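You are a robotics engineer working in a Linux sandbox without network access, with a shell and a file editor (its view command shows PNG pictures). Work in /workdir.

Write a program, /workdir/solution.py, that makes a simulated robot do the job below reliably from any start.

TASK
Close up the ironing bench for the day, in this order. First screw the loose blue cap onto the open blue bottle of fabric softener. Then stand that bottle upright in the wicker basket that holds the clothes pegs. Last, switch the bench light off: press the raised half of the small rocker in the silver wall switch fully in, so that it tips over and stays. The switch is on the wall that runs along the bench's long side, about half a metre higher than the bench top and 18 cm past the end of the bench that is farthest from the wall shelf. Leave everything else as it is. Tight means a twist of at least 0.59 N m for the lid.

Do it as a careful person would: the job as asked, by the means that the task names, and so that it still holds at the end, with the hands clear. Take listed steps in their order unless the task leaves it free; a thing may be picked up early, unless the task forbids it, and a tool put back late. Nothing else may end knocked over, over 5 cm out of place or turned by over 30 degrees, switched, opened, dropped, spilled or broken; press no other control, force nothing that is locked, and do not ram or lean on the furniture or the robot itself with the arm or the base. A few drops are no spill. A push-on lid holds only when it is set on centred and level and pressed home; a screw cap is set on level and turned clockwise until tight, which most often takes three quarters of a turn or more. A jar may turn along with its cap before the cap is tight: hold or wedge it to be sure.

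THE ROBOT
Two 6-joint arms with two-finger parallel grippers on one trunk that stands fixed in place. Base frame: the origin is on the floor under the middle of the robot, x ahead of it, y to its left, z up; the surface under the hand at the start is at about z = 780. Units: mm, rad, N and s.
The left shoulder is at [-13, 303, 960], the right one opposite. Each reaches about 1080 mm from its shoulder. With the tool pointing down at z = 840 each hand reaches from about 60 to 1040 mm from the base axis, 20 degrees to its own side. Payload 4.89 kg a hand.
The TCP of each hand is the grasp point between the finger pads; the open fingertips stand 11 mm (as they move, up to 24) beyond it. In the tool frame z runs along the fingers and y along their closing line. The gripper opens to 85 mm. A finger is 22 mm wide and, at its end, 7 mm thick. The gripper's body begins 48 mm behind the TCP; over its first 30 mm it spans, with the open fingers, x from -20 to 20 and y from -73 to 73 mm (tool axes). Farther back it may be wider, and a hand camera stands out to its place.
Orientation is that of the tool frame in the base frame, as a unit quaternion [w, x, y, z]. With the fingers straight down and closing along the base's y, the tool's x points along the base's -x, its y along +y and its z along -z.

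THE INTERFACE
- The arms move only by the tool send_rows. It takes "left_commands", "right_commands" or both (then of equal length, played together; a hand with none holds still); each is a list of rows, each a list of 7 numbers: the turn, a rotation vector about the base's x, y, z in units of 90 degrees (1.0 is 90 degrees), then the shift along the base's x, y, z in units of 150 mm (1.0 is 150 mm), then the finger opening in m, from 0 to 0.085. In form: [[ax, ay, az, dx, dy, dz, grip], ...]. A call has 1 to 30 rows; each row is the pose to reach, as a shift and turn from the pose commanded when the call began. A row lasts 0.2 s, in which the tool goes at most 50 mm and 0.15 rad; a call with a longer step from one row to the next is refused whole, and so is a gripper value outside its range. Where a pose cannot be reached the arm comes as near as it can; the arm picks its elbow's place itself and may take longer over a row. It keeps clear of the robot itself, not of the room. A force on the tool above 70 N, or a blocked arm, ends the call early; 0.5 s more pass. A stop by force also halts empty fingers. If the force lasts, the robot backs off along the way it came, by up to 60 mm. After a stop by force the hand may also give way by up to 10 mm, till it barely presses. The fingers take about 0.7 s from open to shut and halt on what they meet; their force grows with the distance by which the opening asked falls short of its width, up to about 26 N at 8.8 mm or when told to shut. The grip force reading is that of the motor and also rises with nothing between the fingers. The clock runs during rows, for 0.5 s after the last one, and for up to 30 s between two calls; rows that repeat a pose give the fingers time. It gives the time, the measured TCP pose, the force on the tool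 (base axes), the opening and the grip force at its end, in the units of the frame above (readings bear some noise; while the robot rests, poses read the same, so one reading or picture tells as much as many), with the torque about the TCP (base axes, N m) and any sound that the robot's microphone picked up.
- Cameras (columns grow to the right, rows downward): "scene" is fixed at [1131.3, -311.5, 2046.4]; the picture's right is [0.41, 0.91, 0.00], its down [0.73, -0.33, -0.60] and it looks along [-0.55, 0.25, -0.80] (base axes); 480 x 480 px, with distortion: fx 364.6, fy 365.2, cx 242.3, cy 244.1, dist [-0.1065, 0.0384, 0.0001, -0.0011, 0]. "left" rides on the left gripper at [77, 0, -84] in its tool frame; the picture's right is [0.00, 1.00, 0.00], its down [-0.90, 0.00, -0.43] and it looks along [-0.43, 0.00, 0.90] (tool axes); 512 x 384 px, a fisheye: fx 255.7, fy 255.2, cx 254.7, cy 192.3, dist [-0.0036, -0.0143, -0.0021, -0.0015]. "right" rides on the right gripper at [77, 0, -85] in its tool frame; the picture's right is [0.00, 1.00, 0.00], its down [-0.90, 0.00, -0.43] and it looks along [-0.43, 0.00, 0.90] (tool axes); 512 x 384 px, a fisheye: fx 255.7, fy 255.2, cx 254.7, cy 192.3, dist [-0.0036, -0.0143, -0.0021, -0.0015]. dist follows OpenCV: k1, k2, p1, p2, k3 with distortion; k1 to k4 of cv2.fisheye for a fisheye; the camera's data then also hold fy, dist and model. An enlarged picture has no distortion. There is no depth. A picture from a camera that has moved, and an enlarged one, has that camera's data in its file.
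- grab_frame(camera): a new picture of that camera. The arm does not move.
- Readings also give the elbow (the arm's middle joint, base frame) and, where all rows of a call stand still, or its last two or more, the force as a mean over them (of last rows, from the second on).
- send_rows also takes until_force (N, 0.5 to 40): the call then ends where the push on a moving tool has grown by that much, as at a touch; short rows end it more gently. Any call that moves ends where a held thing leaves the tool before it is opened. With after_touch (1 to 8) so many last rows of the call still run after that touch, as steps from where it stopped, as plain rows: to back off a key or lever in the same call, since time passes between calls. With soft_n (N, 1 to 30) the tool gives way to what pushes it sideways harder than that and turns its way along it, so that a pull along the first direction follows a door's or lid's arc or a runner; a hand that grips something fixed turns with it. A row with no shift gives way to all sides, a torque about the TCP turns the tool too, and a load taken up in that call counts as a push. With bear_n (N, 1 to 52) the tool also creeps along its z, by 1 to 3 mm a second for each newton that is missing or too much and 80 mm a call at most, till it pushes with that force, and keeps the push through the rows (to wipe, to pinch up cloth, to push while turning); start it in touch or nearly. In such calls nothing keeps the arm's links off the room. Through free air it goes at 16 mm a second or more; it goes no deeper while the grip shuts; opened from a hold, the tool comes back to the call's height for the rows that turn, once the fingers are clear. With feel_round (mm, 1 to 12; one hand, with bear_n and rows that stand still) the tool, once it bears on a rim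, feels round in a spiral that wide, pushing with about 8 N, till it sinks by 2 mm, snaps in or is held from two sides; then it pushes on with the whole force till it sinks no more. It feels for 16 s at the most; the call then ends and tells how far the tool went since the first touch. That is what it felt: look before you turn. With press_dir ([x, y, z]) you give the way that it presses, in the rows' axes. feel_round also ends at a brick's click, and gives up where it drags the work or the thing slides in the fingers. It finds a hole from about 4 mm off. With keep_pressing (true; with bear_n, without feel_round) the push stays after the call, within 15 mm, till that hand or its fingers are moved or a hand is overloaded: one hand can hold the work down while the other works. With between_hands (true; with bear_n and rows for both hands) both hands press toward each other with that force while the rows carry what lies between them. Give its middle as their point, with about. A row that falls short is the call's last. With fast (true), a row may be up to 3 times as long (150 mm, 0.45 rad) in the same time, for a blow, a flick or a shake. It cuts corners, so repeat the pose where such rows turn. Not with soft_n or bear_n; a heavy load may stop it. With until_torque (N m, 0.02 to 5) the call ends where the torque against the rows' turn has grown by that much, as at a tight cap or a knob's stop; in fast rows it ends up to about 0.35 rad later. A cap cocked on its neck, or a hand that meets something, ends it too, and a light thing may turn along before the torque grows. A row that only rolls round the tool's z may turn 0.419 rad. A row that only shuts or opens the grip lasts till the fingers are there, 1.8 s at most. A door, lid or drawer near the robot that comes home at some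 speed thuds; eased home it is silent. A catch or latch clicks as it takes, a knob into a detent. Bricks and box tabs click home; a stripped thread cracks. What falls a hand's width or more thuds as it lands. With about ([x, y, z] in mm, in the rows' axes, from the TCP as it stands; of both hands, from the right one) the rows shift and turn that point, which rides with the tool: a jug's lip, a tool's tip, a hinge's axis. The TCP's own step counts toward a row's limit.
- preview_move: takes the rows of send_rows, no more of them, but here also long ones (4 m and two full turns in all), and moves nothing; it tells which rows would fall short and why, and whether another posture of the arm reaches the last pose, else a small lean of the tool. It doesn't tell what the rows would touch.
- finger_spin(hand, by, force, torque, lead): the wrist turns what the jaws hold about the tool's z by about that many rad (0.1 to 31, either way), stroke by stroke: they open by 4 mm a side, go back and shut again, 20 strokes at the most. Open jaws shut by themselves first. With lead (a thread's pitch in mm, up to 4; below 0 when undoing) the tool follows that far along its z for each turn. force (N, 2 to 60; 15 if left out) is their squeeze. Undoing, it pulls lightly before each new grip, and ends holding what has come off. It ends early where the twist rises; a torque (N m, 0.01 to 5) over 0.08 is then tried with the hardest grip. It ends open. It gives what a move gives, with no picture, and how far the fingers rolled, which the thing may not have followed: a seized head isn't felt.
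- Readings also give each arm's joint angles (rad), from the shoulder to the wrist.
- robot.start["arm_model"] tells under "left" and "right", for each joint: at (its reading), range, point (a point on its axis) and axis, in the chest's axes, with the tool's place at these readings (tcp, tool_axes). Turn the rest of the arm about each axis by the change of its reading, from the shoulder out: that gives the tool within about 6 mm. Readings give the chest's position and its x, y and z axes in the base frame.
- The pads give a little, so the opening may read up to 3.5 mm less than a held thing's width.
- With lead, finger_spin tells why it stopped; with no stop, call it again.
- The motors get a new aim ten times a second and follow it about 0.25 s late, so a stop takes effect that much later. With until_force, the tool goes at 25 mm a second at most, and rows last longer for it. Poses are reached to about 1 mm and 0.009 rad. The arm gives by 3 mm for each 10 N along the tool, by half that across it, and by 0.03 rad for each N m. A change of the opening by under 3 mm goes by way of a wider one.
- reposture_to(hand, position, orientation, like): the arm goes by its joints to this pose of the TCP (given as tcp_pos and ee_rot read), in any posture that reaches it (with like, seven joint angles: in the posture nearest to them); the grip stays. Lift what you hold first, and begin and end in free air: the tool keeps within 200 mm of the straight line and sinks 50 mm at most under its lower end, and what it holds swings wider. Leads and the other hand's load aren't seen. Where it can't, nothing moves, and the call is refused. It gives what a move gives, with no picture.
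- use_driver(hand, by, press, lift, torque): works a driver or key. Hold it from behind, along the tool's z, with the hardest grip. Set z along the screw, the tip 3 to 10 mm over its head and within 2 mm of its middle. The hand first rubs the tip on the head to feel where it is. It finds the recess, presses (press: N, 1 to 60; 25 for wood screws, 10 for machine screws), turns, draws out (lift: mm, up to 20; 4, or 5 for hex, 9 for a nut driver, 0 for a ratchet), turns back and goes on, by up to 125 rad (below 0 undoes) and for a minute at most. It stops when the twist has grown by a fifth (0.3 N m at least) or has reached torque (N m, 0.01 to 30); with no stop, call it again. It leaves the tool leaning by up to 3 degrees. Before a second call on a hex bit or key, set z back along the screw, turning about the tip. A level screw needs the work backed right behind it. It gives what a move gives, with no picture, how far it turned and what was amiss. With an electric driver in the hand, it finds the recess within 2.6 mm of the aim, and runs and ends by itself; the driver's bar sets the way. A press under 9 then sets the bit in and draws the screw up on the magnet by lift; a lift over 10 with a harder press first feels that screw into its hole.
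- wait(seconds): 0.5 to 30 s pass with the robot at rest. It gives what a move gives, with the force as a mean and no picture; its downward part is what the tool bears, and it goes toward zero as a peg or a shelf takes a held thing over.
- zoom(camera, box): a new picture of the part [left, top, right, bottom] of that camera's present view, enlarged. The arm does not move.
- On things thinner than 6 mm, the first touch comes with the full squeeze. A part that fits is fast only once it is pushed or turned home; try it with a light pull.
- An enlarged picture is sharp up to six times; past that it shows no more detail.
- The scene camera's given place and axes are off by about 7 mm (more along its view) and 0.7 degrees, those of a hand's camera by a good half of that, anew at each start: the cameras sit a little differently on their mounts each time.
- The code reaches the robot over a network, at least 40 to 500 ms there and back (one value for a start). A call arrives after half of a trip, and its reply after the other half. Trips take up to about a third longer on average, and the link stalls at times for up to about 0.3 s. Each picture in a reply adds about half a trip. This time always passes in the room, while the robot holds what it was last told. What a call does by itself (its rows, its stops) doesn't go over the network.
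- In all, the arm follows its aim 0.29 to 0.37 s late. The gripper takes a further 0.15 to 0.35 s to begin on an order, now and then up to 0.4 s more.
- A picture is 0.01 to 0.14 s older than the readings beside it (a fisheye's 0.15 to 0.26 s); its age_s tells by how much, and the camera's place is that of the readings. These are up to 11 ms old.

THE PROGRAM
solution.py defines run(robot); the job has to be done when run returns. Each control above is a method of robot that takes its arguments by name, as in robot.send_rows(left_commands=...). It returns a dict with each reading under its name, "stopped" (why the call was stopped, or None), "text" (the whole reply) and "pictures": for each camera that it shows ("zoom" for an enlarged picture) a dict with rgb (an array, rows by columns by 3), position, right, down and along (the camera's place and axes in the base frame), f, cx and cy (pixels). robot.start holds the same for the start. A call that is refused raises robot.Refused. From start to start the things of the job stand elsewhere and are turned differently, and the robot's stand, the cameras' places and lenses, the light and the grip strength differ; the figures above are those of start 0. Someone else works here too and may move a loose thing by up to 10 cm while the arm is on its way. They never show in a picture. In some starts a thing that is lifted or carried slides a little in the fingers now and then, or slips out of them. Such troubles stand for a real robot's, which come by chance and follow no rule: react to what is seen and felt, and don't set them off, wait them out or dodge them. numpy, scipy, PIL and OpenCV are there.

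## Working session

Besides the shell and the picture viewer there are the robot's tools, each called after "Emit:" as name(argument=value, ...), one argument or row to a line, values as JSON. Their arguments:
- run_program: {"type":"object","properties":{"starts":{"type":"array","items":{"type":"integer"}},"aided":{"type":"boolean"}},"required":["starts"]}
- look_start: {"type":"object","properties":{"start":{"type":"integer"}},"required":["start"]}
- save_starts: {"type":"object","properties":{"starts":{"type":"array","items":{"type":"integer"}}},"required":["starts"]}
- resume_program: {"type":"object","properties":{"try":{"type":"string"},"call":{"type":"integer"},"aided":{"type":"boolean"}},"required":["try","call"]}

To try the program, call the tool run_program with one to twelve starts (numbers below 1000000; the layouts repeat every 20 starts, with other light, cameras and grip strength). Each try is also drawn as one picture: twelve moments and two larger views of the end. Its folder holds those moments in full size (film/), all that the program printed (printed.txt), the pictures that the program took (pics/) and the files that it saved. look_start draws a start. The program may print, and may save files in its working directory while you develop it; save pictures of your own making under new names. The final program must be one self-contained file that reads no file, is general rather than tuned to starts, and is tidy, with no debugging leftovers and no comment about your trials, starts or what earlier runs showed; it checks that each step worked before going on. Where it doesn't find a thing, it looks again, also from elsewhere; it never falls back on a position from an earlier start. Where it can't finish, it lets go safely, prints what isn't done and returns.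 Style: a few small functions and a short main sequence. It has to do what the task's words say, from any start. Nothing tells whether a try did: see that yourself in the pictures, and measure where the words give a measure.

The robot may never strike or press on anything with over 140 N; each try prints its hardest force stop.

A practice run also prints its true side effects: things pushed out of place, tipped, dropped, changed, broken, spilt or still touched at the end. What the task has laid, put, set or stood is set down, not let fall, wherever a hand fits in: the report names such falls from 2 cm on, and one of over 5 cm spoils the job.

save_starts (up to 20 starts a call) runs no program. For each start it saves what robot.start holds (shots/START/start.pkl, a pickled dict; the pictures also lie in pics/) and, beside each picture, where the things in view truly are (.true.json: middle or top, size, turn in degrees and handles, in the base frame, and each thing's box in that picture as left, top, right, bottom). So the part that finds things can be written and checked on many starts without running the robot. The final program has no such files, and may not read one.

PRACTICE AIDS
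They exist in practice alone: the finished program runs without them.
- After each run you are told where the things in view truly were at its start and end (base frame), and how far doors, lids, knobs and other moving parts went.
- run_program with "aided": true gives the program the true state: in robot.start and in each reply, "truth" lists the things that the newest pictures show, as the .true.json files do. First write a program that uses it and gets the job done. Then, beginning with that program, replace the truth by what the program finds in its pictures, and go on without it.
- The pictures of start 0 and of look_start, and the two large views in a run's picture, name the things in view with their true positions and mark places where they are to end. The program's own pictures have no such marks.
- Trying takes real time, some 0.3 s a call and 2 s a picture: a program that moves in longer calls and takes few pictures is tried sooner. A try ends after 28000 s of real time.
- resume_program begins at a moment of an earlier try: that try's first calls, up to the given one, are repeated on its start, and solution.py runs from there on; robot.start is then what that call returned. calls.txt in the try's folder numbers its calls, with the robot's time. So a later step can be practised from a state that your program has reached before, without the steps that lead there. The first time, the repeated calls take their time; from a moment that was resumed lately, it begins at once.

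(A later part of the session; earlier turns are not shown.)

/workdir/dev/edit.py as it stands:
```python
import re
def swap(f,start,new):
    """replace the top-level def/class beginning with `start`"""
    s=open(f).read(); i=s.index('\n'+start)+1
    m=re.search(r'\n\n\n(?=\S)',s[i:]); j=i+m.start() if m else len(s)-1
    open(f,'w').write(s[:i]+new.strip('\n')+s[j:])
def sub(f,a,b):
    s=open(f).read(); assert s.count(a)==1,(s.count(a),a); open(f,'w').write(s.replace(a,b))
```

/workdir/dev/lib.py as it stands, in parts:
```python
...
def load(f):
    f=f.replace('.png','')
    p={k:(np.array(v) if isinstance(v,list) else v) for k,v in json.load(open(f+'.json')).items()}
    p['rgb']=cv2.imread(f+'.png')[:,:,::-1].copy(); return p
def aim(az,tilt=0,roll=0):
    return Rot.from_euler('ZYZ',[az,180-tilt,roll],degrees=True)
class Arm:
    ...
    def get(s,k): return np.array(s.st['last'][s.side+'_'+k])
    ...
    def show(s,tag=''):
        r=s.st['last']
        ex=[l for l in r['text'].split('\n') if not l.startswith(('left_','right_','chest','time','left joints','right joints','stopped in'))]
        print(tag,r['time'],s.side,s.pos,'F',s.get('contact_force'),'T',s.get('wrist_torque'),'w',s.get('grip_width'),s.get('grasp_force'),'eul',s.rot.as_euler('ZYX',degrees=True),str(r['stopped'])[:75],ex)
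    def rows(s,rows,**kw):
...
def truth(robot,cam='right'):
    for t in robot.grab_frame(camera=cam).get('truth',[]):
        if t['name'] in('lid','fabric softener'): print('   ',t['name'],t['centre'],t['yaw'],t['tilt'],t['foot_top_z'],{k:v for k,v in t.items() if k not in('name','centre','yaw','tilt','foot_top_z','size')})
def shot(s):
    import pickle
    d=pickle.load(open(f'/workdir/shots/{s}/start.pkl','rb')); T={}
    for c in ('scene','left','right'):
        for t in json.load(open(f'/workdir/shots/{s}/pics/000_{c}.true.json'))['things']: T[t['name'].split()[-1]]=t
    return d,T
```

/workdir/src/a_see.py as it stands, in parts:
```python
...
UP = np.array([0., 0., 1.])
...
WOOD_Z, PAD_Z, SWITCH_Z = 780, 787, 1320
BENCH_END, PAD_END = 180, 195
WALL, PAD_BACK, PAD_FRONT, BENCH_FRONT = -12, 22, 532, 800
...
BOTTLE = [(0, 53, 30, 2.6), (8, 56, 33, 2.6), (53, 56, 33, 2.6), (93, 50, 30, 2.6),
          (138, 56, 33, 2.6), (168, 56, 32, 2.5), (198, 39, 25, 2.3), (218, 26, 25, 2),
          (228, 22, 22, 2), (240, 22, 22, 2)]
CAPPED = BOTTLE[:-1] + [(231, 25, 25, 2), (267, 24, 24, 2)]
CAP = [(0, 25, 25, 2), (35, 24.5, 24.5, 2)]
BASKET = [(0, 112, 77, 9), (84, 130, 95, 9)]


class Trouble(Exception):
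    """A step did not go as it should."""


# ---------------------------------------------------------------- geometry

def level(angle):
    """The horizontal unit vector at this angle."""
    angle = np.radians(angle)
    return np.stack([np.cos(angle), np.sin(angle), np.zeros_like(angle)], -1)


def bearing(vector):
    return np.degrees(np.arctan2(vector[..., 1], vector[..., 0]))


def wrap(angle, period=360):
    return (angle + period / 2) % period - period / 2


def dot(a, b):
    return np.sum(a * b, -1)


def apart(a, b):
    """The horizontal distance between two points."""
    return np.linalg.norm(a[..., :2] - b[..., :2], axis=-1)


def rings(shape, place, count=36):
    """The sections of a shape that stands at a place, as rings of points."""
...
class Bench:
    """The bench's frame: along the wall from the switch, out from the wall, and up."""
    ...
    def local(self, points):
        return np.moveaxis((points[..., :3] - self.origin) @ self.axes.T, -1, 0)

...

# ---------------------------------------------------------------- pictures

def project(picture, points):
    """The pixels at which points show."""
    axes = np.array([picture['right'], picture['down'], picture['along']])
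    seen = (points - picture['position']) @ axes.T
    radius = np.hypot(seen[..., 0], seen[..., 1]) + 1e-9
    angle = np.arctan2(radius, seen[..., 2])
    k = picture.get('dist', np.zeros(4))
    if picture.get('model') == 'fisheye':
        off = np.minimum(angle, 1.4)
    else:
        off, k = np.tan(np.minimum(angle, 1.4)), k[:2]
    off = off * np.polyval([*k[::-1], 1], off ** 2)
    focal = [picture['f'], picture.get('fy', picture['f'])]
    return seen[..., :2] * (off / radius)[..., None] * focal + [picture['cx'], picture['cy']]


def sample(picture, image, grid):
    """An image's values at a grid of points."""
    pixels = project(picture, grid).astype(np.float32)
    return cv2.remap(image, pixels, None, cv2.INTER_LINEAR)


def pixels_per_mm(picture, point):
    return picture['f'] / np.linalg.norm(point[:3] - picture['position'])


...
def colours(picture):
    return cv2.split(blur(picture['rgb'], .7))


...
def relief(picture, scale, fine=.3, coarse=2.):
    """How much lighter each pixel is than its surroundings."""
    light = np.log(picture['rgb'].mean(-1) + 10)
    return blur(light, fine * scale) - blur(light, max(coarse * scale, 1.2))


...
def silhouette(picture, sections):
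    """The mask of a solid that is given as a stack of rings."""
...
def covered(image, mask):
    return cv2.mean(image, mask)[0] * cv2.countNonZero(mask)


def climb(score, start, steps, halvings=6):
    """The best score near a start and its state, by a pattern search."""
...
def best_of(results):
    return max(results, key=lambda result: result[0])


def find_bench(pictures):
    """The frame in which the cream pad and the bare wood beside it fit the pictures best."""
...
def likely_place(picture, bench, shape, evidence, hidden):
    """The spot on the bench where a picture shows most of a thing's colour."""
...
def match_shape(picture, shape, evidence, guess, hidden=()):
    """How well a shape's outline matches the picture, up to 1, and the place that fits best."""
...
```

View /workdir/v/a.png

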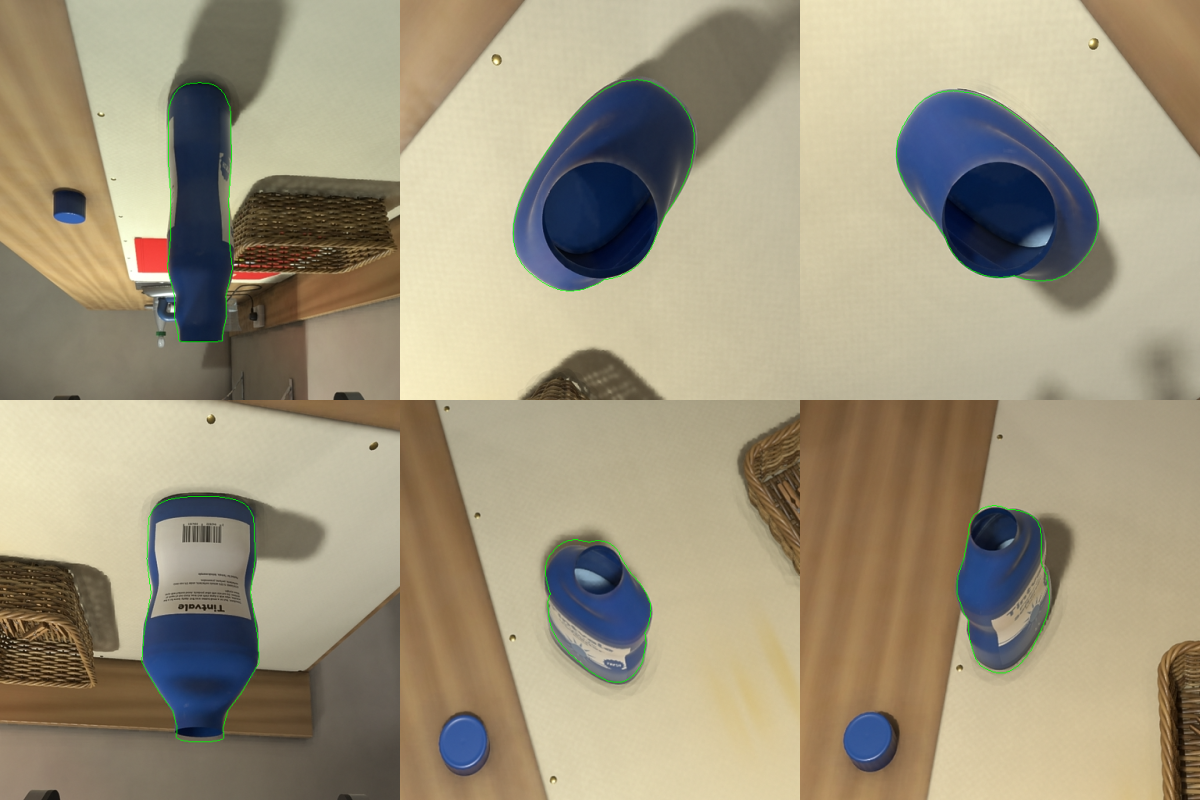

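```bash
cd /workdir; python3 - <<'E'
import sys; sys.path.insert(0,'dev')
from edit import *
f='src/a_see.py'
sub(f,'''          (138, 56, 33, 2.6), (168, 56, 32, 2.5), (198, 39, 25, 2.3), (218, 26, 25, 2),
          (228, 22, 22, 2), (240, 22, 22, 2)]''','''          (140, 56, 32, 2.6), (167, 56, 33, 2.5), (196, 39, 26, 2.7), (215, 26, 26, 2),
          (230, 22, 22, 2), (240, 22, 22, 2)]''')
sub(f,'''BASKET = [(0, 112, 77, 9), (84, 130, 95, 9)]
''','''BASKET = [(0, 112, 77, 9), (84, 130, 95, 9)]
NECK_TOP, CAP_SEAT, PEG_TOP = 263, 234, 18      # heights over the foot of bottle and basket

# The hand in tool axes and the robot's mast, as balls of (x, y, z, radius).
HAND = np.array([(0, 0, -90, 42), (0, 0, -140, 42), (0, 0, -190, 48), (0, 0, -250, 62),
                 (77, 0, -90, 34), (0, 54, -58, 21), (0, -54, -58, 21)], float)
MAST = np.array([(-60, 0, z, 35) for z in range(830, 1500, 60)] + [(-60, 0, 1550, 115)], float)
FINGERTIP = np.array([(x, y, 24) for x in (-11, 11) for y in (-7, 7)], float)

TIGHT, AIMED_TWIST = .59, .82                   # N m
''')
open(f,'a').write('''

def match_mouth(picture, bottle):
    """The bottle's place, refined by the edge of its mouth as seen from above."""
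    light = np.log(colours(picture)[2] + 10)

    def score(place):
        inner, outer = sample(picture, light, rings([(240, r, r, 2) for r in (21, 22.6)], place, 90))
        return np.tanh(4 * (outer - inner)).mean()

    places = [bottle + [x, y, 0, 0] for x, y in product(np.arange(-6, 6.1, .75), repeat=2)]
    return climb(score, max(places, key=score), [.4, .4, 0, 0], 3)


def match_switch(pictures, bench):
    """The rocker's middle, its raised half (1 upper, -1 lower) and how well that matches."""
    guess = np.array([0., 0, SWITCH_Z])
    scales = [pixels_per_mm(picture, bench.point(*guess)) for picture in pictures]
    images = [relief(picture, scale, coarse=2.5) / scale ** 2 for picture, scale in zip(pictures, scales)]
    side, end = np.array([-1, 1, 1, -1]), np.array([-1, -1, 1, 1])

    def score(state, raised=0):
        along, out, z = state
        plate = [bench.point(along + 42.5 * side, out - depth, z + 42.5 * end) for depth in (10, 5)]
        rocker = [bench.point(along + 21.5 * side, out + rise, z + 27.5 * end)
                  for rise in (-5, 1.2 + 3.3 * raised * end)]
        return sum(covered(image, silhouette(picture, np.array(part)))
                   for picture, image in zip(pictures, images) for part in (plate, rocker)) / len(images)

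    shifts = product(range(-24, 25, 6), (-10, 0, 10), range(-72, 73, 6))
    starts = sorted((guess + shift for shift in shifts), key=score)[-4:]
    quality, state, raised = best_of((*climb(lambda s: score(s, half), start, [3, 3, 3]), half)
                                     for start in starts for half in (1, -1))
    return bench.point(*state), raised, quality
''')
E
cat > src/b_move.py <<'E'


# ---------------------------------------------------------------- arms

def pose(point, heading, tilt=0, roll=0):
    return np.array([*point[:3], heading, tilt, heading + roll], float)


def attitude(poses):
    heading, tilt, yaw = poses[..., 3], poses[..., 4], poses[..., 5]
    return Rotation.from_euler('ZYZ', np.stack([heading, 180 - tilt, heading - yaw], -1), degrees=True)


def shifted(start, shift=(0, 0, 0), turn=0):
    return start + [*shift, 0, 0, turn]


def backed(start, distance):
    """The pose drawn back along the fingers."""
    return shifted(start, attitude(start).apply([0, 0, -distance]))


def line(corners, step=40, turn=7.5):
    """Poses in short steps from the first of these poses through the others."""
    poses = []
    for start, end in zip(np.array(corners[:-1]), np.array(corners[1:])):
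        if min(start[4], end[4]) < 3:
            start[3] = end[3] = max(start, end, key=lambda corner: corner[4])[3]
        way = end - start
        swing = way[3] * 2 * np.sin(np.radians(max(start[4], end[4])) / 2)
        count = int(max(np.linalg.norm(way[:3]) / step, (np.hypot(swing, way[4]) + abs(way[5])) / turn))
        poses.extend(np.linspace(start, end, count + 2)[1:])
    return np.array(poses)


def gap(balls, others):
    balls = balls.reshape(-1, 4)
    return (cdist(balls[:, :3], others[:, :3]) - balls[:, 3:] - others[:, 3]).min()


class Arm:
    """One arm: its readings, what it can reach clear of the room, and its moves."""

    UPPER, FORE, OFFSET, WRIST, TOOL = 425, 392, 134, 100, 242

    def __init__(self, cell, side):
        self.cell, self.side, self.sign = cell, side, 1 if side == 'left' else -1
        self.base = np.add(cell.reply['arm_model'][side]['point'][0], cell.reply['chest position'])
        self.home = self.aim = self.measured()
        self.opening = 85
        self.camera_error = np.zeros(3)

    def read(self, name):
        return np.array(self.cell.reply[f'{self.side}_{name}'])

    def measured(self):
        turn = Rotation.from_quat(np.roll(self.read('ee_rot'), -1))
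        fingers, joints = turn.apply(UP), np.degrees(self.read('joint angles'))
        unrolled = pose(self.read('tcp_pos'), bearing(fingers), np.degrees(np.arccos(min(1, -fingers[2]))))
        yaw = unrolled[5] - (attitude(unrolled).inv() * turn).as_rotvec(degrees=True)[2]
        near = self.sign * (joints[6] - joints[0])
        return np.array([*unrolled[:5], near + wrap(yaw - near)])

    def facing(self, point):
        """The heading of the arm's plane when its wrist is over a point."""
        skew = np.arcsin(np.minimum(self.OFFSET / apart(point, self.base), 1))
        return bearing(point[..., :3] - self.base) + self.sign * np.degrees(skew)

    def posture(self, poses):
        """Whether all joints stay well inside their limits, and balls that cover arm and hand."""
        axes = attitude(poses).as_matrix()
        fingers = axes[..., 2]
        wrist = poses[:, :3] - self.TOOL * fingers
        ahead, left = level(self.facing(wrist)), level(self.facing(wrist) + 90)
        link = np.cross(fingers, left)
        link /= np.linalg.norm(link, axis=-1, keepdims=True)
        knuckle = wrist - self.WRIST * link
        end = knuckle + self.sign * self.OFFSET * left
        span = np.linalg.norm(end - self.base, axis=-1)
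        bend = np.arccos(np.clip((span ** 2 - self.UPPER ** 2 - self.FORE ** 2)
                                 / (2 * self.UPPER * self.FORE), -1, 1))
        lean = (np.arctan2(dot(end - self.base, ahead), end[:, 2] - self.base[2])
                - np.arcsin(self.FORE * np.sin(bend) / span))
        elbow = self.base + self.UPPER * (np.sin(lean)[:, None] * ahead + np.cos(lean)[:, None] * UP)
        pitch = lean + bend + np.arctan2(link[:, 2], dot(link, ahead))
        roll = np.degrees(np.arccos(np.clip(-dot(link, axes[..., 0]), -1, 1)))
        outward = self.sign * dot(fingers, left)
        easy = ((bend > .4) & (bend < 2.5) & (pitch > -.6) & (pitch < 3.7) & (roll < 166)
                & (outward < .72) & (outward > -.85) & (apart(wrist, self.base) > 230)
                & (abs(poses[:, 5] - self.facing(wrist)) < 200))
        joints = np.concatenate([np.linspace(self.base + 0 * elbow, elbow, 6) - self.sign * self.OFFSET * left,
                                 np.linspace(elbow, end, 7), [knuckle]]).swapaxes(0, 1)
        hand = np.vstack([HAND] + [[(0, side * (self.opening / 2 + 4), 5, 14),
                                    (0, side * (self.opening / 2 + 16), -27, 19)] for side in (1, -1)])
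        centres = np.hstack([joints, poses[:, None, :3] + hand[:, :3] @ axes.swapaxes(1, 2)])
        radii = np.broadcast_to([70] * 7 + [50] * 5 + [60] * 2 + [*hand[:, 3]], centres.shape[:2])
        return easy.all(), np.dstack([centres, radii])

    def fits(self, corners, obstacles):
        """Whether the arm can follow these poses, clear of wall, bench and obstacles."""
        easy, balls = self.posture(line([corners[0], *corners], 25, 10))
        if not easy:
            return False
        _, out, z = self.cell.bench.local(balls) - balls[..., 3]
        return (np.all(out > np.where(z < 940, PAD_BACK + 20, WALL + 4)) and z.min() > WOOD_Z
                and out[:, :-4].min() > WALL + 20 and z[:, :-4].min() > PAD_Z + 15
                and gap(balls, obstacles) > 0)

    def rows(self, poses):
        turns = (attitude(poses) * attitude(self.aim).inv()).as_rotvec(degrees=True) / 90
        rows = np.c_[turns, (poses[:, :3] - self.aim[:3]) / 150, np.full(len(poses), self.opening / 1000)]
        return {f'{self.side}_commands': rows.tolist()}

    def send(self, poses, **limits):
        """Play poses as rows. True if one of the given limits ended them."""
        for first in range(0, len(poses), 30):
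            part = np.array(poses[first:first + 30])
            reply = self.cell.reply = self.cell.robot.send_rows(**self.rows(part), **limits)
            self.aim = self.measured() if reply['stopped'] or 'bear_n' in limits else part[-1]
            if 'out of reach' in reply['text'] or reply['stopped'] and not limits:
                raise Trouble(reply['stopped'] or f'the {self.side} arm fell short')
            if reply['stopped']:
                return True
        return False

    def move(self, *corners, step=40, **limits):
        return self.send([*line([self.aim, *corners], step), corners[-1]], **limits)

    def settle(self, goal):
        """Move to a pose close by, and take out the arm's small error there."""
        self.move(goal, step=15)
        for _ in range(2):
            error = goal[:3] - self.read('tcp_pos')
            if np.linalg.norm(error[:2]) > .6:
                self.move(shifted(self.aim, .8 * error))
        self.aim = goal

    def grip(self, opening):
        """Open or shut the fingers, and give the width at which they halt."""
        self.opening = opening
        self.send([self.aim] * 4)
        return self.read('grip_width')

    def travel(self, goal, step=40, without=()):
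        """Go to a pose through free air, by the first of a few ways that is clear."""
        start, end = (shifted(p, UP * max(0, 1140 - p[2])) for p in (self.aim, goal))
        out, obstacles = backed(self.aim, 100), self.cell.obstacles(self, without)
        for via in ([], [start], [end], [start, end], [out], [out, end], [self.home],
                    [start, self.home, end], [out, self.home], [out, self.home, end]):
            poses = line([self.aim, *via, goal], 50, 20)
            if self.fits(poses, obstacles):
                spread = poses[np.unique(np.linspace(0, len(poses) - 1, 30).astype(int))]
                if 'would fall short' not in self.cell.robot.preview_move(**self.rows(spread))['text']:
                    return self.move(*via, goal, step=step)
        raise Trouble(f'the {self.side} arm finds no clear way')

    def camera(self):
        """The hand camera's data at the present pose."""
        start, now = self.cell.robot.start['pictures'][self.side], self.measured()
        turn = attitude(now) * attitude(self.home).inv()
        moved = {key: turn.apply(start[key]) for key in ('right', 'down', 'along')}
        return {**start, **moved, 'position': now[:3] + turn.apply(start['position'] - self.home[:3])}

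    def close_up(self, points):
        picture = self.cell.zoom(self.side, self.camera(), points)
        return {**picture, 'position': picture['position'] - attitude(self.aim).apply(self.camera_error)}


# ---------------------------------------------------------------- the cell and its things

class Thing:
    def __init__(self, name, shape, evidence, grip_height=None):
        self.name, self.shape, self.evidence, self.grip_height = name, shape, evidence, grip_height
        self.place = None

    def outline(self, place):
        """The widest section of the thing at a place."""
        return rings([max(self.shape, key=lambda section: section[1])], place, 72)[0, :, :2]

    def surround(self, place, margin):
        """Points round the thing at a place, however it is turned."""
        radius = max(np.hypot(s[1], s[2]) if s[3] > 4 else s[1] for s in self.shape) + margin
        return rings([(z, radius, radius, 2) for z in (0, self.shape[-1][0])], place, 8)

    def balls(self, place):
        points = rings(self.shape, place, 360 // len(self.shape) // 3).reshape(-1, 3)
        return np.c_[points, np.full(len(points), 12)]


class Cell:
    """The robot, the bench and the latest known places of the things on it."""

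    def __init__(self, robot):
        self.robot, self.reply, self.bench = robot, robot.start, None
        self.arms = Arm(self, 'left'), Arm(self, 'right')
        self.bottle = Thing('bottle', BOTTLE, blueness, 251)
        self.cap = Thing('cap', CAP, blueness, 29)
        self.basket = Thing('basket', BASKET, wickerness)

    def nearest_first(self, point):
        return sorted(self.arms, key=lambda arm: apart(arm.base, point))

    def others(self, *things):
        return [thing for thing in (self.bottle, self.cap, self.basket)
                if thing not in things and thing.place is not None]

    def obstacles(self, arm, without=(), other_pose=None):
        """Balls over the mast, the other arm and the things."""
        other = self.arms[arm is self.arms[0]]
        balls = other.posture(np.array([other.aim if other_pose is None else other_pose]))[1][0]
        return np.vstack([np.vstack([MAST, balls]) + [0, 0, 0, 20]]
                         + [thing.balls(thing.place) for thing in self.others(*without)])

    def room_for(self, thing, place):
        """The distance from a thing at a place to the nearest other thing."""
        return min(cdist(thing.outline(place), other.outline(other.place)).min()
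                   for other in self.others(thing))

    def zoom(self, name, camera, points):
        pixels, size = project(camera, points.reshape(-1, 3)), np.array(camera['rgb'].shape[1::-1])
        low = np.clip(pixels.min(0), 0, size - 48).astype(int)
        high = np.clip(pixels.max(0), low + 48, size).astype(int)
        return self.robot.zoom(camera=name, box=[*low.tolist(), *high.tolist()])['pictures']['zoom']

    def hidden(self, thing):
        return [rings(other.shape, other.place) for other in self.others(thing) if other is self.bottle]

    def spot(self, thing, picture, guess):
        """Update a thing's place from an enlarged picture. False if it does not show there."""
        quality, place = match_shape(picture, thing.shape, thing.evidence, guess, self.hidden(thing))
        if quality > .4:
            thing.place = place
        return quality > .4

    def find(self, thing):
        """Search the bench with each camera in turn, then with each hand held over the bench."""
        for name, arm in [('scene', None), ('right', None), ('left', None)] + [(a.side, a) for a in self.arms]:
            if arm and arm.opening:
                heading = bearing(self.bench.point(550, 450, 0) - arm.base)
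                arm.travel(pose(arm.base + 560 * level(heading) + 300 * UP, heading))
            picture = self.robot.grab_frame(camera=name)['pictures'][name]
            guess = likely_place(picture, self.bench, thing.shape, thing.evidence, self.hidden(thing))
            found = self.spot(thing, self.zoom(name, picture, thing.surround(guess, 60)), guess)
            if arm and arm.opening:
                arm.travel(arm.home)
            if found:
                return
        raise Trouble(f'the {thing.name} is not to be seen')
E
cat > src/c_job.py <<'E'


# ---------------------------------------------------------------- picking up and setting down

def viewpoint(grasp):
    """Where the hand looks before a grasp: with fingers down, the camera is straight over the thing."""
    return shifted(backed(grasp, 85), attitude(grasp).apply([0 if grasp[4] else -77, 0, 0]))


def grasps(arm, thing, place, obstacles, tilts, rolls=(0, 30, -30, 60, -60, 90, -90)):
    """The poses from which the hand can look at a thing and take it by its round top."""
    for tilt, roll in product(tilts, rolls):
        grasp = pose(place[:3] + thing.grip_height * UP, arm.facing(place) + roll / (2 if tilt else 1), tilt)
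        if arm.fits([viewpoint(grasp), backed(grasp, 60), grasp], obstacles):
            yield grasp


def carry_route(arm, thing, goals):
    """Poses that take a thing to the first goal within reach: low over the bench, high over a rim."""
    cell, place = arm.cell, thing.place
    obstacles = cell.obstacles(arm, [thing])
    options = list(grasps(arm, thing, place, obstacles, (0, 15, 30, 45, 60, 70)))
    for goal in goals if options else ():
        way = np.array([*(goal - place)[:2], 0, goal[3] - place[3], 0, goal[3] - place[3]])
        tight = min(20, cell.room_for(thing, place) - 2)
        blocked = [part for part in np.linspace(0, 1, 41)
                   if cell.room_for(thing, place + part * (goal - place)) < max(tight, 6)]
        into_basket = goal[2] > PAD_Z
        if blocked and not into_basket:
            continue
        rise = max(blocked[0] - .05, 0) if blocked else 0
        stages = [(0, 20), (rise, 20), (rise, 118), (1, 118)] if into_basket else [(0, 20), (1, 20)]
        for grasp in options:
            route = [grasp] + [shifted(grasp + part * way, (PAD_Z + height - place[2]) * UP)
                               for part, height in stages + [(1, goal[2] - PAD_Z)]]
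            if arm.fits(route + [backed(route[-1], 85)], obstacles):
                return route, goal
    raise Trouble(f'there is no way to move the {thing.name}')


def look_from_near(arm, thing, plan_grasp):
    """Bring the hand camera to a thing, following it if it has been moved."""
    for _ in range(5):
        before, grasp = thing.place, plan_grasp()
        arm.travel(viewpoint(grasp))
        if not arm.cell.spot(thing, arm.close_up(thing.surround(before, 45)), before):
            arm.cell.find(thing)
        elif apart(thing.place, before) < 15:
            return
    raise Trouble(f'the hand camera does not find the {thing.name}')


def take(arm, thing, grasp):
    arm.travel(backed(grasp, 60), without=[thing])
    if arm.move(grasp, until_force=6):
        raise Trouble(f'the fingers met something on the way to the {thing.name}')
    arm.settle(grasp)
    if not 39 < arm.grip(0) < 54:
        raise Trouble(f'the fingers missed the {thing.name}')


def carry(arm, thing, goals):
    """Take a thing to the first reachable place that goals() gives, and set it down there."""
    look_from_near(arm, thing, lambda: carry_route(arm, thing, goals())[0][0])
    (grasp, *way, end), goal = carry_route(arm, thing, goals())
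    take(arm, thing, grasp)
    arm.move(*way, step=15)
    touched = arm.move(shifted(end, -12 * UP), step=3, until_force=4)
    if not touched or arm.aim[2] > end[2] + 30:
        raise Trouble(f'the {thing.name} did not come to stand where it should')
    arm.grip(85)
    thing.place = goal
    arm.move(backed(end, 85), step=20)


# ---------------------------------------------------------------- the cap

def free_spots(cell, thing):
    """Level spots on the bench for a thing, the nearest first."""
    edge = max(section[1] for section in thing.shape) + 18
    outs = [*range(PAD_FRONT - edge, 200, -30), *range(PAD_FRONT + edge, BENCH_FRONT - 2 * edge, 30)]
    points = [cell.bench.point(along, out, PAD_Z if out < PAD_FRONT else WOOD_Z)
              for along, out in product(range(PAD_END + edge + 15, 760, 30), outs)]
    return sorted(points, key=lambda point: apart(point, thing.place))


def over_neck(capper, place, roll):
    """The pose that holds the cap just over the neck of a bottle at a place."""
    return pose(place[:3] + (NECK_TOP + capper.cell.cap.grip_height + 22) * UP, capper.facing(place), 0, roll)


def neck_view(capper, place, roll):
    return viewpoint(pose(place[:3] + 245 * UP, capper.facing(place), 0, roll))


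def holding_pose(capper, holder, place):
    """A pose that holds a bottle's flat sides and leaves the other hand room to work, or None."""
    cell = capper.cell
    heading = bearing(place[:3] - holder.base)
    heading += wrap(place[3] - heading, 180)
    work = [neck_view(capper, place, 90), over_neck(capper, place, 160),
            over_neck(capper, place, -160), neck_view(capper, place, -90)]
    for tilt in (60, 68, 50):
        hold = backed(pose(place[:3] + 146 * UP, heading, tilt), 30)
        if (holder.posture(np.array([hold]))[0]
                and holder.fits([backed(hold, 130), hold], cell.obstacles(holder, [cell.bottle], work[0]))
                and capper.fits(work, cell.obstacles(capper, [cell.bottle], hold))):
            return hold
    return None


def work_places(capper, holder):
    """Places for the bottle where both hands can work on it with some room to spare."""
    cell, yaw = capper.cell, capper.cell.bottle.place[3]
    for point in free_spots(cell, cell.bottle):
        heading = bearing(point - holder.base)
        for turn in sorted(wrap(heading + np.array([-24, -12, 0, 12, 24]) - yaw, 180), key=abs):
            place = np.array([*point, yaw + turn])
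            farther = place + [*30 * level(heading), 0] + [*20 * level(capper.facing(point)), 0]
            if (apart(place, cell.cap.place) > 190 and cell.room_for(cell.bottle, place) > 35
                    and all(holding_pose(capper, holder, p) is not None for p in (farther, place))):
                yield place


def sight_neck(capper, roll):
    """Look straight down into the bottle, and update its place from its mouth."""
    bottle = capper.cell.bottle
    capper.travel(neck_view(capper, bottle.place, roll))
    picture = capper.close_up(rings([(165, 78, 78, 2)], bottle.place))
    if not capper.cell.spot(bottle, picture, bottle.place):
        raise Trouble('the bottle is not where it stood')
    quality, bottle.place = match_mouth(picture, bottle.place)
    if quality < .2:
        raise Trouble("the bottle's mouth does not show")
    return bottle.place


def hold_bottle(capper, holder):
    """Stand the bottle where both hands reach it, and hold it by its body."""
    cell, bottle = capper.cell, capper.cell.bottle
    if apart(bottle.place, cell.cap.place) < 190 or holding_pose(capper, holder, bottle.place) is None:
        carry(capper, bottle, lambda: work_places(capper, holder))
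    # Views from opposite sides differ by twice the error of the camera's mounting.
    first, second = sight_neck(capper, -90), sight_neck(capper, 90)
    if apart(first, second) > 25:
        raise Trouble('the bottle has been moved')
    capper.camera_error += attitude(capper.aim).inv().apply((second - first)[:3] / 2)
    place = bottle.place = np.array([*(first + second)[:3] / 2, second[3]])
    hold = holding_pose(capper, holder, place)
    if hold is None:
        raise Trouble('the bottle cannot be held where it stands')
    holder.travel(backed(hold, 130))
    if apart(sight_neck(capper, 90), place) > 4 or holder.move(hold, until_force=5):
        raise Trouble('the bottle has been moved')
    holder.settle(hold)
    if not 56 < holder.grip(0) < 70:
        raise Trouble('the fingers missed the bottle')
    sight_neck(capper, 90)


def fetch_cap(capper):
    """Take the cap from straight above, after moving it nearer if that is needed."""
    cell, cap = capper.cell, capper.cell.cap

    def upright_grasp(place):
        rolls = (90, 60, 30, 0, 120, -30, -60, -90, 150, -120)
        return next(grasps(capper, cap, place, cell.obstacles(capper, [cap]), [0], rolls), None)

    def nearer():
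        return (np.array([*point, 0]) for point in free_spots(cell, cap) if all(
            upright_grasp(point + spare * level(capper.facing(point))) is not None for spare in (35, 0, -25)))

    def plan_grasp():
        if upright_grasp(cap.place) is None:
            carry(capper, cap, nearer)
        return upright_grasp(cap.place)

    look_from_near(capper, cap, plan_grasp)
    take(capper, cap, np.array([*cap.place[:3] + cap.grip_height * UP, *capper.aim[3:]]))


def seat_cap(capper):
    """Lower the held cap over the neck, feeling for it if the cap lands on the rim."""
    cell = capper.cell
    place, cell.cap.place = cell.bottle.place, None
    above, seated_z = over_neck(capper, place, 160), place[2] + CAP_SEAT + cell.cap.grip_height
    capper.move(backed(capper.aim, 60), step=20)
    capper.travel(above, step=30)
    capper.settle(above)
    capper.move(shifted(above, (seated_z - 8 - above[2]) * UP), until_force=3)
    if capper.aim[2] > seated_z + 12:
        capper.send([capper.aim] * 3, bear_n=10, feel_round=6)
    if capper.aim[2] > seated_z + 12 or capper.read('grip_width') < 44:
        raise Trouble('the cap did not go over the neck')


def tighten(capper):
    """Run the cap down its thread, then twist in small steps until it is tight."""
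    start = capper.aim[5]
    for _ in range(4):
        if capper.move(shifted(capper.aim, turn=start - 295 - capper.aim[5]), bear_n=5, until_torque=.3):
            break
        capper.grip(85)
        capper.move(shifted(capper.aim, turn=start - capper.aim[5]))
        capper.grip(0)
    twist = 0
    while twist < AIMED_TWIST and capper.aim[5] > start - 322:
        capper.send([shifted(capper.aim, turn=-1.5)] * 2)
        twist = max(twist, capper.read('wrist_torque')[2])
    if twist < TIGHT * 1.1:
        raise Trouble('the cap did not get tight')
    print(f'The cap is tight: {twist:.2f} N m.')


def screw_cap_on(cell):
    for thing in cell.bottle, cell.cap, cell.basket:
        cell.find(thing)
    capper, holder = cell.nearest_first(cell.cap.place)
    hold_bottle(capper, holder)
    fetch_cap(capper)
    seat_cap(capper)
    tighten(capper)
    cell.bottle.shape = CAPPED
    let_go(capper)
    let_go(holder)


# ---------------------------------------------------------------- the basket

def sight_basket(arm):
    """Update the basket's place with the hand camera."""
    cell, basket = arm.cell, arm.cell.basket
    for _ in range(3):
        heading = bearing(basket.place[:3] - arm.base)
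        reach = min(apart(basket.place, arm.base) - 40, 740)
        arm.travel(pose(arm.base + reach * level(heading) + 230 * UP, heading))
        if cell.spot(basket, arm.close_up(basket.surround(basket.place, 40)), basket.place):
            return
        cell.find(basket)
    raise Trouble('the hand camera does not find the basket')


def stand_in_basket(cell):
    """Stand the bottle on the layer of pegs in the middle of the basket, aslant so that many bear it."""
    bottle, basket = cell.bottle, cell.basket
    arm, other = cell.nearest_first(basket.place)
    other.travel(other.home)
    sight_basket(arm)

    def middle():
        yaws = bottle.place[3] + np.arange(-45, 46, 15)
        yaws = sorted(yaws, key=lambda yaw: abs(abs(wrap(yaw - basket.place[3], 180)) - 50))
        return [np.array([*basket.place[:3] + PEG_TOP * UP, yaw]) for yaw in yaws]

    carry(arm, bottle, middle)
    goal = bottle.place
    if not cell.spot(bottle, arm.close_up(bottle.surround(goal, 45)), goal) or apart(bottle.place, goal) > 25:
        raise Trouble('the bottle does not stand upright in the basket')
    print('The bottle stands in the basket.')
    arm.travel(arm.home)


# ---------------------------------------------------------------- the switch

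def pressing_pose(bench, point, heading, tilt):
    """The pose that puts the leading edge of the shut fingertips on a point of the wall."""
    corners = attitude(pose(point, heading, tilt)).apply(FINGERTIP)
    weights = np.exp(-corners @ bench.axes[1] / 2)
    return pose(point - np.average(corners, axis=0, weights=weights), heading, tilt)


def wall_poses(arm):
    """The heading and tilt that face the wall most squarely at the switch, and two views of it."""
    bench, obstacles = arm.cell.bench, arm.cell.obstacles(arm)
    switch, out = bench.point(0, 0, SWITCH_Z), bench.axes[1]
    leans = product(bearing(-out) + np.arange(-70, 71, 10), range(35, 71, 5))
    for lean in sorted(leans, key=lambda lean: attitude(pose(switch, *lean)).apply(UP) @ out):
        strokes = [pressing_pose(bench, switch + away * out + up * UP, *lean)
                   for away, up in ((45, 60), (3, 60), (3, -40), (45, -40))]
        views = [[shifted(pose(switch, *lean), -attitude(strokes[0]).apply(
            [77, 0, -84] + distance * np.array([-.45, side, .8]))) for distance in (240, 280, 320)]
            for side in (-.38, .38)]
        if arm.fits(strokes, obstacles):
            views = [next((v for v in row if arm.fits([v, strokes[0]], obstacles)), None) for row in views]
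            if all(view is not None for view in views):
                return lean, views
    raise Trouble('the switch is out of reach')


def sight_switch(arm, views):
    """The rocker's middle and its raised half, from two views."""
    bench, pictures = arm.cell.bench, []
    for view in views:
        arm.travel(view)
        pictures.append(arm.close_up(bench.point(*np.meshgrid([-75, 75], 0, SWITCH_Z + np.array([-95, 95])))))
    middle, raised, quality = match_switch(pictures, bench)
    if quality < 20:
        raise Trouble('the switch does not show')
    return middle, raised


def switch_light_off(cell):
    bench, out = cell.bench, cell.bench.axes[1]
    arm = cell.nearest_first(bench.origin)[0]
    arm.grip(0)
    lean, views = wall_poses(arm)
    middle, raised = sight_switch(arm, views)
    for force in (10, 16, 22):
        touch = pressing_pose(bench, middle + raised * 18 * UP, *lean)
        arm.travel(shifted(touch, 35 * out))
        arm.move(shifted(touch, -14 * out), step=2.5, until_force=force)
        arm.move(shifted(touch, 35 * out), step=15)
        middle, now_raised = sight_switch(arm, views)
        if now_raised != raised:
            print('The light is switched off.')
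            return arm.travel(arm.home)
    raise Trouble('the rocker did not tip over')


# ---------------------------------------------------------------- the job

def let_go(arm):
    """Open the hand and draw it back."""
    arm.grip(85)
    arm.move(backed(arm.aim, 130 if arm.aim[4] > 45 else 70), step=20)


def run(robot):
    cell = Cell(robot)
    _, cell.bench = find_bench(list(robot.start['pictures'].values()))
    for step in screw_cap_on, stand_in_basket, switch_light_off:
        step(cell)
E
cat > dev/log.py <<'E'


# ---- development logging
import time as _time, traceback as _tb
np.set_printoptions(precision=1,suppress=True,linewidth=200)
class _Proxy:
    def __init__(s,r): s.r=r; s.start=r.start; s.Refused=r.Refused; s.n=0; s.truth={}
    def __getattr__(s,name):
        def call(**kw):
            r=getattr(s.r,name)(**kw); s.n+=1
            who='>'.join(f.name for f in _tb.extract_stack()[:-1] if f.filename==_tb.extract_stack()[-1].filename and f.name not in('run','send','<lambda>','<module>','screw_cap_on','wrapped','attempt'))
            if name=='send_rows':
                a='left' if 'left_commands' in kw else 'right'
                ex=[l[:150] for l in r['text'].split('\n') if not l.startswith(('left_','right_','chest','time','left joints','right joints'))]
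                print(s.n,r['time'],who,a[0],r[a+'_tcp_pos'],'F',r[a+'_contact_force'],'T',r[a+'_wrist_torque'],'w',r[a+'_grip_width'],r[a+'_grasp_force'],'q6 %.0f'%np.degrees(r[a+'_joint angles'][6]),*ex)
            elif name=='preview_move':
                if 'short' in r['text']: print(s.n,who,'PREVIEW',r['text'])
            else: print(s.n,who,name,kw)
            for t in r.get('truth') or []:
                if t['name'] in('lid','fabric softener','wicker basket'):
                    v=(t['centre'],t['yaw'],t['tilt'])
                    if s.truth.get(t['name'])!=v: print('      TRUE',t['name'],*v)
                    s.truth[t['name']]=v
            return r
        return call
def _log(name):
    f=globals()[name]
    def wrapped(*a,**k):
        t=_time.process_time(); r=f(*a,**k)
        print('      ',name,*[('%.2f'%x if isinstance(x,float) else x) for x in r],'%.1fs'%(_time.process_time()-t)); return r
    globals()[name]=wrapped
for _n in [n for n in list(globals()) if n.startswith('match_')]: _log(_n)
_run=run
def run(robot): _run(_Proxy(robot))
E
cat > build.sh <<'E'
#!/bin/bash
cd /workdir; cat src/a_see.py src/b_move.py src/c_job.py > dev/sol.py
if [ "$1" = final ]; then cp dev/sol.py solution.py; else cat dev/sol.py $1 dev/log.py > solution.py; fi
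E
chmod +x build.sh; ./build.sh
cat > dev/t5.py <<'E'
import sys,time,types; sys.path[:0]=['/workdir/dev']
from lib import shot,load
from sol import *
np.set_printoptions(precision=0,suppress=True,linewidth=200)
def mk(s):
    d,T=shot(s); c=Cell(types.SimpleNamespace(start=d))
    c.bench=Bench(np.array(T['rocker']['centre'])*[1,1,0],bearing(np.array(T['rocker']['axis'])))
    c.bottle.place=np.array([*T['softener']['centre'][:2],787,T['softener']['yaw']]); c.basket.place=np.array([*T['basket']['centre'][:2],787,T['basket']['yaw']])
    c.cap.place=np.array([*c.bench.point(720,596,780),0]); return c
if __name__=='__main__':
  for s in range(20):
    c=mk(s); cp,h=c.nearest_first(c.cap.place); t=time.time(); o=''
    try:
        if apart(c.bottle.place,c.cap.place)<190 or holding_pose(cp,h,c.bottle.place) is None:
            r,g=carry_route(cp,c.bottle,work_places(cp,h)); o+=f'stage {apart(g,c.bottle.place):.0f} turn {g[3]-c.bottle.place[3]:.0f} at {c.bench.local(g)[:2]} grasp {r[0][3:5]} '; c.bottle.place=g
        o+=f'hold {holding_pose(cp,h,c.bottle.place)[3:5]} {time.time()-t:.1f}s '
        c.cap.place=None
        r,g=carry_route(cp,c.bottle,[np.array([*c.basket.place[:3]+18*UP,c.bottle.place[3]+d]) for d in (0,15,-15)]); o+=f'basket {r[0][3:5]}'
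        c.arms[0].opening=0
        if s in(0,6,7,10): o+=f' {wall_poses(c.arms[0])}'
    except Trouble as e: o+=' TROUBLE '+str(e)
    print(s,cp.side,o)
  P=[load(f'runs/009_start13/pics/{k}_zoom') for k in('082','087')]; t=time.time()
  print(match_switch(P,mk(13).bench),time.time()-t)
E
python3 dev/t5.py
```

```text
0 right stage 356 turn 33 at [404. 606.] grasp [-75.   0.] hold [-84.  60.] 0.9s basket [-7.  0.] ((np.float64(25.000000000000007), 70), [array([ 493.,  413., 1328.,   25.,   70.,   25.]), array([ 570.,  248., 1328.,   25.,   70.,   25.])])
1 right hold [-74.  60.] 0.0s basket [-7. 15.]
2 right stage 126 turn -5 at [584. 458.] grasp [-15.   0.] hold [-74.  60.] 0.0s basket [-6. 15.]
3 right stage 54 turn -38 at [614. 428.] grasp [-39.   0.] hold [-48.  60.] 0.1s basket [ 9. 45.]
4 right stage 19 turn 54 at [584. 428.] grasp [-6.  0.] hold [-72.  60.] 0.0s basket [-4. 30.]
5 right stage 150 turn -74 at [614. 428.] grasp [75.  0.] hold [-48.  60.] 0.1s basket [-6. 15.]
6 right hold [-84.  60.] 0.0s basket [-0. 30.] ((np.float64(25.000000000000007), 70), [array([ 528.,  377., 1328.,   25.,   70.,   25.]), array([ 605.,  212., 1328.,   25.,   70.,   25.])])
7 left hold [ 3. 60.] 0.0s basket [1. 0.] TROUBLE the switch is out of reach
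8 right stage 29 turn 6 at [554. 458.] grasp [-10.   0.] hold [-62.  60.] 0.0s basket [ 8. 45.]
9 right stage 12 turn -32 at [524. 458.] grasp [-5.  0.] hold [-26.  60.] 0.0s basket [-6. 30.]
10 left stage 156 turn -19 at [584. 458.] grasp [-6. 15.] hold [66. 60.] 0.1s basket [24.  0.] TROUBLE the switch is out of reach
11 right stage 84 turn -6 at [554. 428.] grasp [-70.   0.] hold [-48.  60.] 0.1s basket [-5. 45.]
12 left stage 149 turn 65 at [614. 398.] grasp [-6. 15.] hold [19. 60.] 0.1s basket [59.  0.]
13 right hold [-37.  60.] 0.0s basket [ 2. 45.]
14 right hold [ 5. 50.] 0.0s basket [-5. 15.]
15 right stage 144 turn 77 at [614. 428.] grasp [75.  0.] hold [-48.  60.] 0.1s basket [-6. 30.]
16 right stage 5 turn 65 at [494. 398.] grasp [2. 0.] hold [-70.  60.] 0.0s basket [ 3. 30.]
17 right hold [-43.  60.] 0.0s basket [-2. 15.]
18 right stage 43 turn -65 at [614. 428.] grasp [-9.  0.] hold [-48.  60.] 0.0s basket [-6. 30.]
19 left stage 248 turn 76 at [524. 606.] grasp [-6. 15.] hold [37. 60.] 0.2s basket [11.  0.]
(array([ 633.,  378., 1347.]), 1, 101.02499555887285) 0.9916889667510986
```

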